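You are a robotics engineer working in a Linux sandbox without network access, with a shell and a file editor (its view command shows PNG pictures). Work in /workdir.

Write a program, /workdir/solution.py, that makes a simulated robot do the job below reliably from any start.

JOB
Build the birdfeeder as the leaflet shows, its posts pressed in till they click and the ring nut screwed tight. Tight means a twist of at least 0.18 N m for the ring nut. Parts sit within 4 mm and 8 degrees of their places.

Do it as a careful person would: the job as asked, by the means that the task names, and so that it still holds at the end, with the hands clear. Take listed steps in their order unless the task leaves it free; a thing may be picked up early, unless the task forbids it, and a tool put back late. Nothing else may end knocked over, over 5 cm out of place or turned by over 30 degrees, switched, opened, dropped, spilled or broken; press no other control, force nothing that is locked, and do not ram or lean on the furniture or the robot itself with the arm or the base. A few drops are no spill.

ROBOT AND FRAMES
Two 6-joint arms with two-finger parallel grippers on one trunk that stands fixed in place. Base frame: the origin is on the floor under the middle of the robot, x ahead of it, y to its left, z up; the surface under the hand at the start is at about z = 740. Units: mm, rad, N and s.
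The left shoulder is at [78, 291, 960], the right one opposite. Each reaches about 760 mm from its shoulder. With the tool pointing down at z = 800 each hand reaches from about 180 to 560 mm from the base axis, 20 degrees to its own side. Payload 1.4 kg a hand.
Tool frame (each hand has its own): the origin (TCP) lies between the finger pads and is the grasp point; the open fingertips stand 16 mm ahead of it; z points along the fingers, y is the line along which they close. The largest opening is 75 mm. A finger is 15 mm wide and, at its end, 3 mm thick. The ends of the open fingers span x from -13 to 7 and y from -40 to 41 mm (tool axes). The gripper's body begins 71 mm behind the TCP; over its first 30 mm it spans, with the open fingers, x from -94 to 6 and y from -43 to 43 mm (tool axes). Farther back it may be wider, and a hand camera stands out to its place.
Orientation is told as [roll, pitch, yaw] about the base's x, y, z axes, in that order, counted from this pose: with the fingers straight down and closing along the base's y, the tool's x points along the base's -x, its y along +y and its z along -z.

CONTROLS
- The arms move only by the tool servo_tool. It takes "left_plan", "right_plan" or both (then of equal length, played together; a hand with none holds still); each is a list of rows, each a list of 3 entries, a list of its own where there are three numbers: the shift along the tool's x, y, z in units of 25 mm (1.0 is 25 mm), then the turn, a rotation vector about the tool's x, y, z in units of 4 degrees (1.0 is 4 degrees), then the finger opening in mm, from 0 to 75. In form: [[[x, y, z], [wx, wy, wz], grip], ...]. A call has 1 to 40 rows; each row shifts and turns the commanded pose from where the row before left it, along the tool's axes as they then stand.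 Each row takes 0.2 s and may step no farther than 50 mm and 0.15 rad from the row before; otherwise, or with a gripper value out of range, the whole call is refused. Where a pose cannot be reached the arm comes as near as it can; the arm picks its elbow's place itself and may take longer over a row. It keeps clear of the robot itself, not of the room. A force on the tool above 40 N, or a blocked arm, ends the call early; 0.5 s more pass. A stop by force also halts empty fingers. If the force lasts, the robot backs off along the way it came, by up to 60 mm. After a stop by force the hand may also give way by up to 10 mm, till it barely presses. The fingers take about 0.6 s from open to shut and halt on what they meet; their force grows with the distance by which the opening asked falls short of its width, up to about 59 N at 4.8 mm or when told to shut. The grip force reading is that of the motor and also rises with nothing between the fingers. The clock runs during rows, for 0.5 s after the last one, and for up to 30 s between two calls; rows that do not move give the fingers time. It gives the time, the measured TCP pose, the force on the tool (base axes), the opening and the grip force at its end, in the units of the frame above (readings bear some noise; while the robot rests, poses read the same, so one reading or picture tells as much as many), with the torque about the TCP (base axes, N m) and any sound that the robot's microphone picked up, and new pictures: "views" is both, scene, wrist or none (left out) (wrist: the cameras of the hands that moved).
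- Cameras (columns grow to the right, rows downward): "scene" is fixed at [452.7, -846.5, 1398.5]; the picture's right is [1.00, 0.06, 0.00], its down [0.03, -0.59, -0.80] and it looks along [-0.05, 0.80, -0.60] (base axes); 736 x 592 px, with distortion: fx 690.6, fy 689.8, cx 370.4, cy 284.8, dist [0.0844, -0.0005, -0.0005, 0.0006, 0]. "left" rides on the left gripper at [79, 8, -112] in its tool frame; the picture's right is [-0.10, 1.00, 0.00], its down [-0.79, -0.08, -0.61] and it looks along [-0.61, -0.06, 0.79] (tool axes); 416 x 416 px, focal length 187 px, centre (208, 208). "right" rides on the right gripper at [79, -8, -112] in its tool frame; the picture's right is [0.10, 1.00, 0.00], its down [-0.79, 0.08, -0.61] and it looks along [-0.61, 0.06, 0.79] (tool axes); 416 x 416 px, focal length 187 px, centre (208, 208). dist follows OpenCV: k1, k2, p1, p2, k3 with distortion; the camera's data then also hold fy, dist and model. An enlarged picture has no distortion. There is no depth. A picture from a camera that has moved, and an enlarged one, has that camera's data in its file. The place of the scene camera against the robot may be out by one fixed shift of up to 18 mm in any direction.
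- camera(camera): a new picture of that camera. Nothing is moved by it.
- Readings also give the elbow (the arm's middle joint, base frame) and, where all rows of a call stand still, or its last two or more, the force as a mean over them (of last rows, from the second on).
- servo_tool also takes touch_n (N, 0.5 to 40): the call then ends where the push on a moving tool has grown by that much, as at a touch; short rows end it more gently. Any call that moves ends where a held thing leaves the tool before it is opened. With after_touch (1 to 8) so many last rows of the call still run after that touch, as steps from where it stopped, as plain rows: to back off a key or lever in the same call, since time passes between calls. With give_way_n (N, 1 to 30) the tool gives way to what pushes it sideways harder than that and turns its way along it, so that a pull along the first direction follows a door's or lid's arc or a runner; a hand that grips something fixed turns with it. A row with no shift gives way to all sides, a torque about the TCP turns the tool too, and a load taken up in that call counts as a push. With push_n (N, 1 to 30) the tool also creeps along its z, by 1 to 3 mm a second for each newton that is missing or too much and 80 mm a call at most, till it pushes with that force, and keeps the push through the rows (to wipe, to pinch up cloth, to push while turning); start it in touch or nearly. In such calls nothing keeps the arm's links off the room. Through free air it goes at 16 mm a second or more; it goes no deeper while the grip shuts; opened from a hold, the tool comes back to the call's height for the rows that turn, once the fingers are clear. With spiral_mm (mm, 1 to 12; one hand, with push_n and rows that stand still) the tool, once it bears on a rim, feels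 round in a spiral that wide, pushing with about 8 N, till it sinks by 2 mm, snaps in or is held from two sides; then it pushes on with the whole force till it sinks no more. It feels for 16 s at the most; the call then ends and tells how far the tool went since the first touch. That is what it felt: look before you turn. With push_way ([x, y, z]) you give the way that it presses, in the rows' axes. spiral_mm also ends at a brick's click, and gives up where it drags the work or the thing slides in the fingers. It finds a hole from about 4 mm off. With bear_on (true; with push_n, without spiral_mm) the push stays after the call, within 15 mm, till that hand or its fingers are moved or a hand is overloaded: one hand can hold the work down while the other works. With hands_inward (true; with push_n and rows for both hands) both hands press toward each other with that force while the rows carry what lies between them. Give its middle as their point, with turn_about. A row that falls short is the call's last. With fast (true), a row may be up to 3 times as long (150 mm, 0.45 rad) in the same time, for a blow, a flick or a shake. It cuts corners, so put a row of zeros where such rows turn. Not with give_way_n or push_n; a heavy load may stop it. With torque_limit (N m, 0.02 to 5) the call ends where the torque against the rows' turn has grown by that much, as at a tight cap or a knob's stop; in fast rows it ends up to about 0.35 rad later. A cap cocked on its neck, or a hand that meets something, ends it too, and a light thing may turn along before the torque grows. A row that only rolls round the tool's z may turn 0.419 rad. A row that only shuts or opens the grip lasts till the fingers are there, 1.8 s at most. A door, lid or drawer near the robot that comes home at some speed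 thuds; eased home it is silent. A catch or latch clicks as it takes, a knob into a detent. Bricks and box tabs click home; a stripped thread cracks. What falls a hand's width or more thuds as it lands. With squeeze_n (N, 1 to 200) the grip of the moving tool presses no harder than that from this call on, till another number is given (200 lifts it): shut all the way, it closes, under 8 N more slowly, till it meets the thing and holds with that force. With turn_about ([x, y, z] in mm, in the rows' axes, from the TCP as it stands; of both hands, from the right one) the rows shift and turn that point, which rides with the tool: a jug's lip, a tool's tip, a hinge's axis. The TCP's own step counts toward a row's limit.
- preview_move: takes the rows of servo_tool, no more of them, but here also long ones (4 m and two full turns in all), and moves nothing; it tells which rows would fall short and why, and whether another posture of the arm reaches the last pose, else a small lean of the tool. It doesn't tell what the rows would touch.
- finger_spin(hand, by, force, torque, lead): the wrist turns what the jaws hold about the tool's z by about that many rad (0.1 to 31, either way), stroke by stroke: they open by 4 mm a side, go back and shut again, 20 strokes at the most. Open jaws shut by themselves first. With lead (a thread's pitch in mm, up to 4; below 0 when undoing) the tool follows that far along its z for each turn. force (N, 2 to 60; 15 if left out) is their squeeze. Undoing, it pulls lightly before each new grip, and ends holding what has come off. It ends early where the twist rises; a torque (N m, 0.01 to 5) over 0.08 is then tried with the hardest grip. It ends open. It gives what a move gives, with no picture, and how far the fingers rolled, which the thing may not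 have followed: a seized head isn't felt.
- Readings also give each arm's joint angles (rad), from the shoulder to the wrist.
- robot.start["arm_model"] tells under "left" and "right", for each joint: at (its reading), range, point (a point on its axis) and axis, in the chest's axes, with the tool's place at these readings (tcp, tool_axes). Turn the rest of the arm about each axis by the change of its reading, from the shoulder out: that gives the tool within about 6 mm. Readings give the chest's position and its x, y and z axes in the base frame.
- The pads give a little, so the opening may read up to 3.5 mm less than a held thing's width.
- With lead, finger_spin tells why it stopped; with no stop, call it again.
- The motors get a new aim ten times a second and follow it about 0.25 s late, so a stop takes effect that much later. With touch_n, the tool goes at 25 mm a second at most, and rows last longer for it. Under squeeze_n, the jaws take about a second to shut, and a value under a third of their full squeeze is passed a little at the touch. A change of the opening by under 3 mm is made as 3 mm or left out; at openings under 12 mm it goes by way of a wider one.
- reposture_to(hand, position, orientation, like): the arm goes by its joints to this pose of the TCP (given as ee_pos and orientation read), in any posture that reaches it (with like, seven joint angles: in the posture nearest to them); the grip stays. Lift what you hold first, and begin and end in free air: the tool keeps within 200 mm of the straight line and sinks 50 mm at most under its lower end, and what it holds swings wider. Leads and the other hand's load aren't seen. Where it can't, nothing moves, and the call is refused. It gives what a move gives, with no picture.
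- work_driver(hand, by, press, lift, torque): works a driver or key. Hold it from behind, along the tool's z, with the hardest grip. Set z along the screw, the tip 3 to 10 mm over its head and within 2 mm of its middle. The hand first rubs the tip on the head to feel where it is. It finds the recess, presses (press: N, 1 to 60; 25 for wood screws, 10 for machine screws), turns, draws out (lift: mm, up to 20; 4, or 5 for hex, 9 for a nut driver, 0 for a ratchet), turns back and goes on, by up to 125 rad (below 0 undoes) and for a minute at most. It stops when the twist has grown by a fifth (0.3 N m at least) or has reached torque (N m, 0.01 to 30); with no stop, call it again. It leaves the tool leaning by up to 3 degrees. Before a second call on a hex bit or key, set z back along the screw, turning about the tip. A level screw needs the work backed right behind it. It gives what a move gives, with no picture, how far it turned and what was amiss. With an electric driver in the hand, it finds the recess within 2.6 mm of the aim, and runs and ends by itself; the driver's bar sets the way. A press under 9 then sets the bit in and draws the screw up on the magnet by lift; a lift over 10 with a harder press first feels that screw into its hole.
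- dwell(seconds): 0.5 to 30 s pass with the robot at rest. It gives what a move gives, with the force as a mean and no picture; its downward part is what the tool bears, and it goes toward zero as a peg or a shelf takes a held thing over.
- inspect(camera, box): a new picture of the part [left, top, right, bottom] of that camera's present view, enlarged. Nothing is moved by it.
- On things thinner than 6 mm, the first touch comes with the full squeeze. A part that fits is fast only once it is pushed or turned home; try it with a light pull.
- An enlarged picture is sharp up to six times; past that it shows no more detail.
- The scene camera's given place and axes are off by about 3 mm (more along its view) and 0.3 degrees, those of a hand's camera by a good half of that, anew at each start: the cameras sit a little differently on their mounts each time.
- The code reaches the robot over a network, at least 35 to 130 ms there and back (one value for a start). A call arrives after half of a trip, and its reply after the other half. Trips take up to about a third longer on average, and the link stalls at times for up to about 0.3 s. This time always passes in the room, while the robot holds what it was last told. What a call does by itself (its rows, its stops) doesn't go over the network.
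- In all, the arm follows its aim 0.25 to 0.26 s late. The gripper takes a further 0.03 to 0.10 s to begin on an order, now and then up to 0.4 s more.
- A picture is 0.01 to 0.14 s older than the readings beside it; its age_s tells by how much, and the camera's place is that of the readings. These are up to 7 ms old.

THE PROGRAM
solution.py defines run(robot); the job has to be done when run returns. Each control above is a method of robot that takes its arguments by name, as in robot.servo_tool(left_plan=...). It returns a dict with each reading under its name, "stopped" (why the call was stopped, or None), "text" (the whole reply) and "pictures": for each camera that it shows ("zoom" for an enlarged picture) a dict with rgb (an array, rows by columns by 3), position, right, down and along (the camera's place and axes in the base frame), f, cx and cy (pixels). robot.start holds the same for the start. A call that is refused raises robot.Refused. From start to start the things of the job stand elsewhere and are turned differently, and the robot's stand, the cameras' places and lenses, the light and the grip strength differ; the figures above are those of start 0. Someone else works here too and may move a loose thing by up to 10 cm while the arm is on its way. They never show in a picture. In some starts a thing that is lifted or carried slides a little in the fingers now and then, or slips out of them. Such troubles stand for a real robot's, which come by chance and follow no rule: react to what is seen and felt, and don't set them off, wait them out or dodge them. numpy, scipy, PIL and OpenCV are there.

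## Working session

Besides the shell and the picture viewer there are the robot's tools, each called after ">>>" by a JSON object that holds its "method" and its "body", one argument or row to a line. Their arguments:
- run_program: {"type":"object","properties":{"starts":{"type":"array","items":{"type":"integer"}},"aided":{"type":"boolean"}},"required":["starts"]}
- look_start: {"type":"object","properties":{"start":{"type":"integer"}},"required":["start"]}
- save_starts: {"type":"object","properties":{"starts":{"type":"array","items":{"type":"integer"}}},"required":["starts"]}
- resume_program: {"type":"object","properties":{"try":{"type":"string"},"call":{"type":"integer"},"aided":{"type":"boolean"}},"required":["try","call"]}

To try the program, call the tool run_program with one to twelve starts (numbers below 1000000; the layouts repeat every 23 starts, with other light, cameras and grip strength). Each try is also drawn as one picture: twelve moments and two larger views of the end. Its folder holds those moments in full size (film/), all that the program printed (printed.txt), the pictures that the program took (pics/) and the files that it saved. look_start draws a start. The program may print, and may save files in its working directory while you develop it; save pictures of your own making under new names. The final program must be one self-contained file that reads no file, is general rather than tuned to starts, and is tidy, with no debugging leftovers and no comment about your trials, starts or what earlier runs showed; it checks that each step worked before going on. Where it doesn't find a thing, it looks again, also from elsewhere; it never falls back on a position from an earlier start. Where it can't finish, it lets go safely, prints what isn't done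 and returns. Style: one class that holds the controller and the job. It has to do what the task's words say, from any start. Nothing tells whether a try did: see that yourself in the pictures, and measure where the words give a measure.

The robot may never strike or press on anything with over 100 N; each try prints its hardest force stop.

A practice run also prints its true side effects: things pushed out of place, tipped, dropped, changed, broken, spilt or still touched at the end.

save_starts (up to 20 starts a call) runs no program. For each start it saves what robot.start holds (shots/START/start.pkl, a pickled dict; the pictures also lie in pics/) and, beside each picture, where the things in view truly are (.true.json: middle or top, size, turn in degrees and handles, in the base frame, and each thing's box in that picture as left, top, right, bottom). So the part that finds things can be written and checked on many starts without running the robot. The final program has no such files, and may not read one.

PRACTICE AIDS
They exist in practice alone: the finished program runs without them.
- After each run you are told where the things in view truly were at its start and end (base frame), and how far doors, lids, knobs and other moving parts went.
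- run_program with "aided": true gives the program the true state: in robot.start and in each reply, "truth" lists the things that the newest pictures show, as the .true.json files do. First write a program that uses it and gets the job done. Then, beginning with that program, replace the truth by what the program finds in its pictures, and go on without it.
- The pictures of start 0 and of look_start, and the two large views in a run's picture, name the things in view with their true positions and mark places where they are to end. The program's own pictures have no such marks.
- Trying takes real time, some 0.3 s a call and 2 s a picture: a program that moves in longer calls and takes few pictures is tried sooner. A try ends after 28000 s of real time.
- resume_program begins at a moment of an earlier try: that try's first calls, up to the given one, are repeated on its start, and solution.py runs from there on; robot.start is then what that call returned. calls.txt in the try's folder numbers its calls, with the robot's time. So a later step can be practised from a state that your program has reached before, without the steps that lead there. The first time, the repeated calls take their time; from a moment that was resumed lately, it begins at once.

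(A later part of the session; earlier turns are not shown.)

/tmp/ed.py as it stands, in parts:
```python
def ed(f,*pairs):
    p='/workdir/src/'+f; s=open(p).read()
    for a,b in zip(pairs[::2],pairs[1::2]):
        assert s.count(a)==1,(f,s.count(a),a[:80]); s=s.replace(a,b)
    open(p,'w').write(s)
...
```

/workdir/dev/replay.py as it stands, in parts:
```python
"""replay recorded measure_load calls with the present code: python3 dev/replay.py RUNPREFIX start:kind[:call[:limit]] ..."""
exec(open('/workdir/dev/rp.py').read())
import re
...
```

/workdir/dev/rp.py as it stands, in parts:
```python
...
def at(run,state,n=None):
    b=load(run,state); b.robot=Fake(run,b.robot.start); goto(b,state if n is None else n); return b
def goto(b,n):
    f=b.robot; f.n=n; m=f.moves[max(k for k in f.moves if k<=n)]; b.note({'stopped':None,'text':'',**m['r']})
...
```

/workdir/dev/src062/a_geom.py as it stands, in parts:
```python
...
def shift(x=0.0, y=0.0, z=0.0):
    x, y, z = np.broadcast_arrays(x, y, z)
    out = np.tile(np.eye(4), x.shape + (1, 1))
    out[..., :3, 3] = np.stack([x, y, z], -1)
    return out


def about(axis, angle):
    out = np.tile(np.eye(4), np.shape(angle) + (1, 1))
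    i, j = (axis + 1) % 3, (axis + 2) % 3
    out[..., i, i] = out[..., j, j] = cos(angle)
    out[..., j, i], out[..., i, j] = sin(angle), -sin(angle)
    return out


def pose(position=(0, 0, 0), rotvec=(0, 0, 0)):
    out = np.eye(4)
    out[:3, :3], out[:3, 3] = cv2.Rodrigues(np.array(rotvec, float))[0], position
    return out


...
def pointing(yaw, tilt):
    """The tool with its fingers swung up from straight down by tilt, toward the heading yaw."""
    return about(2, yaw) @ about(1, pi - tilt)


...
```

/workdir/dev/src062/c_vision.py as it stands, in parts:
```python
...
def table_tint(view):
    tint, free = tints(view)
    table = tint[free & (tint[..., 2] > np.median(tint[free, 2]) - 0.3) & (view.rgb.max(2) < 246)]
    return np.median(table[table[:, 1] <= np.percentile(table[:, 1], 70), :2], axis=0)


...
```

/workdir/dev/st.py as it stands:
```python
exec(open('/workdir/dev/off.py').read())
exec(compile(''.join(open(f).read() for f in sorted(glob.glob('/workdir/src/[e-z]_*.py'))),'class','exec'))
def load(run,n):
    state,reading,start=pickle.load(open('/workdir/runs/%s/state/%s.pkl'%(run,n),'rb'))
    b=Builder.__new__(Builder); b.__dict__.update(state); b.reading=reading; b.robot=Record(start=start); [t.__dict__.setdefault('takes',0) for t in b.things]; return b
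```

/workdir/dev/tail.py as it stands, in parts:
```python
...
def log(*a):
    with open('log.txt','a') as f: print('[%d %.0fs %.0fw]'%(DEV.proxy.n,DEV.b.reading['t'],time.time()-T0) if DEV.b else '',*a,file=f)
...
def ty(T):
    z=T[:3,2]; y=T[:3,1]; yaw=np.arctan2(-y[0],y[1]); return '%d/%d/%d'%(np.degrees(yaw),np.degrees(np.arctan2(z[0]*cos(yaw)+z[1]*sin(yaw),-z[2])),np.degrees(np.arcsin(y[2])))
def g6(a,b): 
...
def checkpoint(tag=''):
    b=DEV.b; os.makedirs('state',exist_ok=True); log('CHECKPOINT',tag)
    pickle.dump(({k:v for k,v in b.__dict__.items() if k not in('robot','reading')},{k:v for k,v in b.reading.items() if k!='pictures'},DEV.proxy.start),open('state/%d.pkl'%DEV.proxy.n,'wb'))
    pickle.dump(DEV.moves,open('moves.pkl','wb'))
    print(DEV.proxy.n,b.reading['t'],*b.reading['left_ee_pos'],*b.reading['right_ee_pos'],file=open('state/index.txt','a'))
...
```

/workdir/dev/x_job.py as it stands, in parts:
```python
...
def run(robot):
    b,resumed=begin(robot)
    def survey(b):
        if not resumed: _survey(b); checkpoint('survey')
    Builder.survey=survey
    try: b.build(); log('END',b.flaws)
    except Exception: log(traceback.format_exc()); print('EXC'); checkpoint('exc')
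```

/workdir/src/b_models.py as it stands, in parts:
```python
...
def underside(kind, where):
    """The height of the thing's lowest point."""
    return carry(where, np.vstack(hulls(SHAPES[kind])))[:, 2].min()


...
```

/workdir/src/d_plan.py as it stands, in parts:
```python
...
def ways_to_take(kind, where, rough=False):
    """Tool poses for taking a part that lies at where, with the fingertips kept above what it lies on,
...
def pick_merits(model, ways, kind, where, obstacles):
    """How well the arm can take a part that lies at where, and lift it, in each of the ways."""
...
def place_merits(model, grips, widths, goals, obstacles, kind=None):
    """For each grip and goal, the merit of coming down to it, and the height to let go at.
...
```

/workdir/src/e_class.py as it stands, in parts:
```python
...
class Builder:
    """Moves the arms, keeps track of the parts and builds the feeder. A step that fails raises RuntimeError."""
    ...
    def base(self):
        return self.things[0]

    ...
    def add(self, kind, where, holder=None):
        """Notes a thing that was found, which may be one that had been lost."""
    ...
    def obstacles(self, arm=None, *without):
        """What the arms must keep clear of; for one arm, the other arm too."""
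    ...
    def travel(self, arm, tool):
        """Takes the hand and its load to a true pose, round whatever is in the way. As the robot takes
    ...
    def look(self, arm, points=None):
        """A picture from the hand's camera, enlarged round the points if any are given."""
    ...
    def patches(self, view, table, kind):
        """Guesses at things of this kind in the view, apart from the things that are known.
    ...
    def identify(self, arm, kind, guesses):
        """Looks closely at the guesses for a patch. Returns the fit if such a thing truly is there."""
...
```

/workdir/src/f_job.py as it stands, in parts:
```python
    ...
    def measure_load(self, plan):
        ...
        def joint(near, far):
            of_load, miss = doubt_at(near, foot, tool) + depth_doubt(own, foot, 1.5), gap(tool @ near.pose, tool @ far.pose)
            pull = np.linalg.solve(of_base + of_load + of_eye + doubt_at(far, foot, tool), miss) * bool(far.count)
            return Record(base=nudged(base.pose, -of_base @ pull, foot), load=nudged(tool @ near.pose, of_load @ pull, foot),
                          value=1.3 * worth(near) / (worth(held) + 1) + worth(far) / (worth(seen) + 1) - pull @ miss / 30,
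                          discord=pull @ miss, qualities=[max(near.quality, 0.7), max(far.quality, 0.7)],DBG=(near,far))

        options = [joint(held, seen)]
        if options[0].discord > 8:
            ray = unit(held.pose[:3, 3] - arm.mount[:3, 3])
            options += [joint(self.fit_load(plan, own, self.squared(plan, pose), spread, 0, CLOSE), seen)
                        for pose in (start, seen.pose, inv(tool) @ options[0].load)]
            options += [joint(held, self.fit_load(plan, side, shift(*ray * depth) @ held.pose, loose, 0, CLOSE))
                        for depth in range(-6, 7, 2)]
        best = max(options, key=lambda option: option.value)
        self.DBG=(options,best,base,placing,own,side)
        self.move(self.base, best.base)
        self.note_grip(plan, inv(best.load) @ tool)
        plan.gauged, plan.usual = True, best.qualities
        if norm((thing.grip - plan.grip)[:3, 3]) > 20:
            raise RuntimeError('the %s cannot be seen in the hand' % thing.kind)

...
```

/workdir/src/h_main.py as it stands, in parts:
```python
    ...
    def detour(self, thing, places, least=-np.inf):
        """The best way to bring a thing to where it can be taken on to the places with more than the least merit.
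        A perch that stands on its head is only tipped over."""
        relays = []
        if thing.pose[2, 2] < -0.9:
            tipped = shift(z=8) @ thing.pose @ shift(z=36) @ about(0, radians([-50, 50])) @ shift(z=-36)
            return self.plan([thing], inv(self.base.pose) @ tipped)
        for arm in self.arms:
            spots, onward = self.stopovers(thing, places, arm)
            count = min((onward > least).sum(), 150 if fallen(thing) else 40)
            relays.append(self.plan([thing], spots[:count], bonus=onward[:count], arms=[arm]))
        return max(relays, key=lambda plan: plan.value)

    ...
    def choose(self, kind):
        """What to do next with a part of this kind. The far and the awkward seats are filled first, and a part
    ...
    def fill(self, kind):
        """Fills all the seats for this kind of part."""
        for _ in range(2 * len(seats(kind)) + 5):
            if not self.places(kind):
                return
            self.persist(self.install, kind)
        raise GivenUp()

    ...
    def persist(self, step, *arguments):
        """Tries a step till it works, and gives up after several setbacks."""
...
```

```bash
cd /workdir; cat > /tmp/f4.py <<'E'
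exec(open('/workdir/dev/rp.py').read())
def ty(T):
    z=T[:3,2]; y=T[:3,1]; yaw=np.arctan2(-y[0],y[1]); return '%d/%d/%d'%(np.degrees(yaw),np.degrees(np.arctan2(z[0]*cos(yaw)+z[1]*sin(yaw),-z[2])),np.degrees(np.arcsin(y[2])))
b=at('062_start20',804); f=b.robot
goto(b,810); arm=b.arms[1]; v=b.look(arm); arm.table=table_tint(v)
r=b.identify(arm,'perch',b.patches(v,arm.table,'perch')[0])
b.add('perch',r.pose); b.failures=0
t=[t for t in b.things if t.kind=='perch' and t.holder is None][0]
print(t.pose.round(2),underside('perch',t.pose))
ways=ways_to_take('perch',t.pose,True); obs=b.obstacles(None,t)
taking=pick_merits(arm.model,ways,'perch',t.pose,obs); print(len(taking),np.isfinite(taking).sum(),taking.max())
good=np.flatnonzero(np.isfinite(taking))
for z in (8,14,20):
  tipped = shift(z=z) @ t.pose @ shift(z=36) @ about(0, radians([-50, 50,-35,35])) @ shift(z=-36)
  print(z,place_merits(arm.model,ways.grips[good],ways.widths[good],tipped,obs)[0].max(0))
E
python3 /tmp/f4.py
```

```text
[[  -0.23   -0.97    0.    594.49]
 [   0.97   -0.23    0.   -272.8 ]
 [  -0.      0.      1.    740.12]
 [   0.      0.      0.      1.  ]] 740.0968288277146
1032 152 0.5436826712921325
8 [5.62 -inf 5.59 -inf]
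14 [5.62 -inf 5.59 -inf]
20 [5.62 -inf 5.59 -inf]
```

```bash
cd /workdir; sed -i 's/^goto(b,810);/t=b.arms[1].load; t.lost=True; t.grip=b.arms[1].load=None\ngoto(b,810);/' /tmp/f4.py; cat >> /tmp/f4.py <<'E'
p=b.choose('perch'); print(p.arm.name,p.value,ty(p.thing.pose@p.pick),'->',ty(b.base.pose@p.place@p.grip),p.relay,p.place[2,3])
E
python3 /tmp/f4.py
```

```text
[[   0.07    1.     -0.    571.24]
 [   1.     -0.07   -0.01 -310.21]
 [  -0.01    0.     -1.    780.3 ]
 [   0.      0.      0.      1.  ]] 737.9244375823246
1032 81 5.293130760320323
8 [-inf -inf 1.23 -inf]
14 [-inf -inf 5.68 -inf]
20 [4.41 -inf 5.82 -inf]Traceback (most recent call last):
  File "/tmp/f4.py", line 17, in <module>
    p=b.choose('perch'); print(p.arm.name,p.value,ty(p.thing.pose@p.pick),'->',ty(b.base.pose@p.place@p.grip),p.relay,p.place[2,3])
  File "class", line 1037, in choose
RuntimeError: the perch cannot be brought to its place
```

```bash
cd /workdir; python3 - <<'E'
exec(open('/workdir/dev/ed.py').read())
ed('h_main.py','shift(z=8) @ thing.pose @ shift(z=36) @ about(0, radians([-50, 50]))','shift(z=16) @ thing.pose @ shift(z=36) @ about(0, radians([-40, 40]))')
E
python3 /tmp/f4.py | tail -1; cat dev/x_job.py > dev/x_short.py; cat >> dev/x_short.py <<'E'
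def build(b):
    b.persist(b.survey); b.fill('cone')
Builder.build=build
E
./build.sh short
```

```text
right 9.233775279797388 85/11/0 -> 86/15/-39 True 47.83975343668658
2404 solution.py
```

>>> {"method": "resume_program", "body": {
  "try": "062_start22",
  "call": 137
}}

```text
start 22: the program ran to its end; ended at 307 s after 42 calls; force stops 0; side effects: none; picture: runs/063_start22/film.png
truly, at the start (base frame, mm): birdfeeder base middle [506.0, 143.0, 851.0], turned 91.0 degrees; seed cone middle [301.0, 299.0, 761.0], turned 76.0 degrees; amber pane middle [473.0, -83.0, 798.0], turned -90.0 degrees; bird perch middle [244.0, -199.0, 761.0], turned 45.0 degrees; amber pane middle [473.0, -207.0, 798.0], turned -90.0 degrees; bird perch middle [363.0, -357.0, 746.0], turned -16.0 degrees; amber pane middle [421.0, -83.0, 798.0], turned -90.0 degrees; bird perch middle [294.0, -30.0, 761.0], turned -134.0 degrees; amber pane middle [421.0, -207.0, 798.0], turned -90.0 degrees; bird perch middle [477.0, -374.0, 761.0], turned -146.0 degrees; jelly cup middle [564.0, 395.0, 753.0], turned -159.0 degrees; jelly cup middle [277.0, 64.0, 753.0], turned -108.0 degrees; top frame middle [398.0, 572.0, 746.0], turned 31.0 degrees; birdfeeder roof middle [609.0, 538.0, 773.0], turned 3.0 degrees; roof washer middle [578.0, 317.0, 742.0], turned 106.0 degrees; corner post middle [530.0, -40.0, 812.0], turned -90.0 degrees
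truly, at the end (base frame, mm): birdfeeder base middle [469.0, 145.0, 851.0], turned 91.0 degrees; seed cone middle [470.0, 145.0, 769.0], turned -177.0 degrees; amber pane middle [473.0, -83.0, 798.0], turned -90.0 degrees; bird perch middle [244.0, -199.0, 761.0], turned 45.0 degrees; amber pane middle [473.0, -207.0, 798.0], turned -90.0 degrees; bird perch middle [363.0, -357.0, 746.0], turned -16.0 degrees; amber pane middle [421.0, -83.0, 798.0], turned -90.0 degrees; bird perch middle [294.0, -30.0, 761.0], turned -134.0 degrees; amber pane middle [421.0, -207.0, 798.0], turned -90.0 degrees; bird perch middle [477.0, -374.0, 761.0], turned -146.0 degrees; jelly cup middle [564.0, 395.0, 753.0], turned -159.0 degrees; jelly cup middle [277.0, 64.0, 753.0], turned -108.0 degrees; top frame middle [398.0, 572.0, 746.0], turned 31.0 degrees; birdfeeder roof middle [609.0, 538.0, 773.0], turned 3.0 degrees; roof washer middle [578.0, 317.0, 742.0], turned 106.0 degrees; corner post middle [530.0, -40.0, 812.0], turned -90.0 degrees
```

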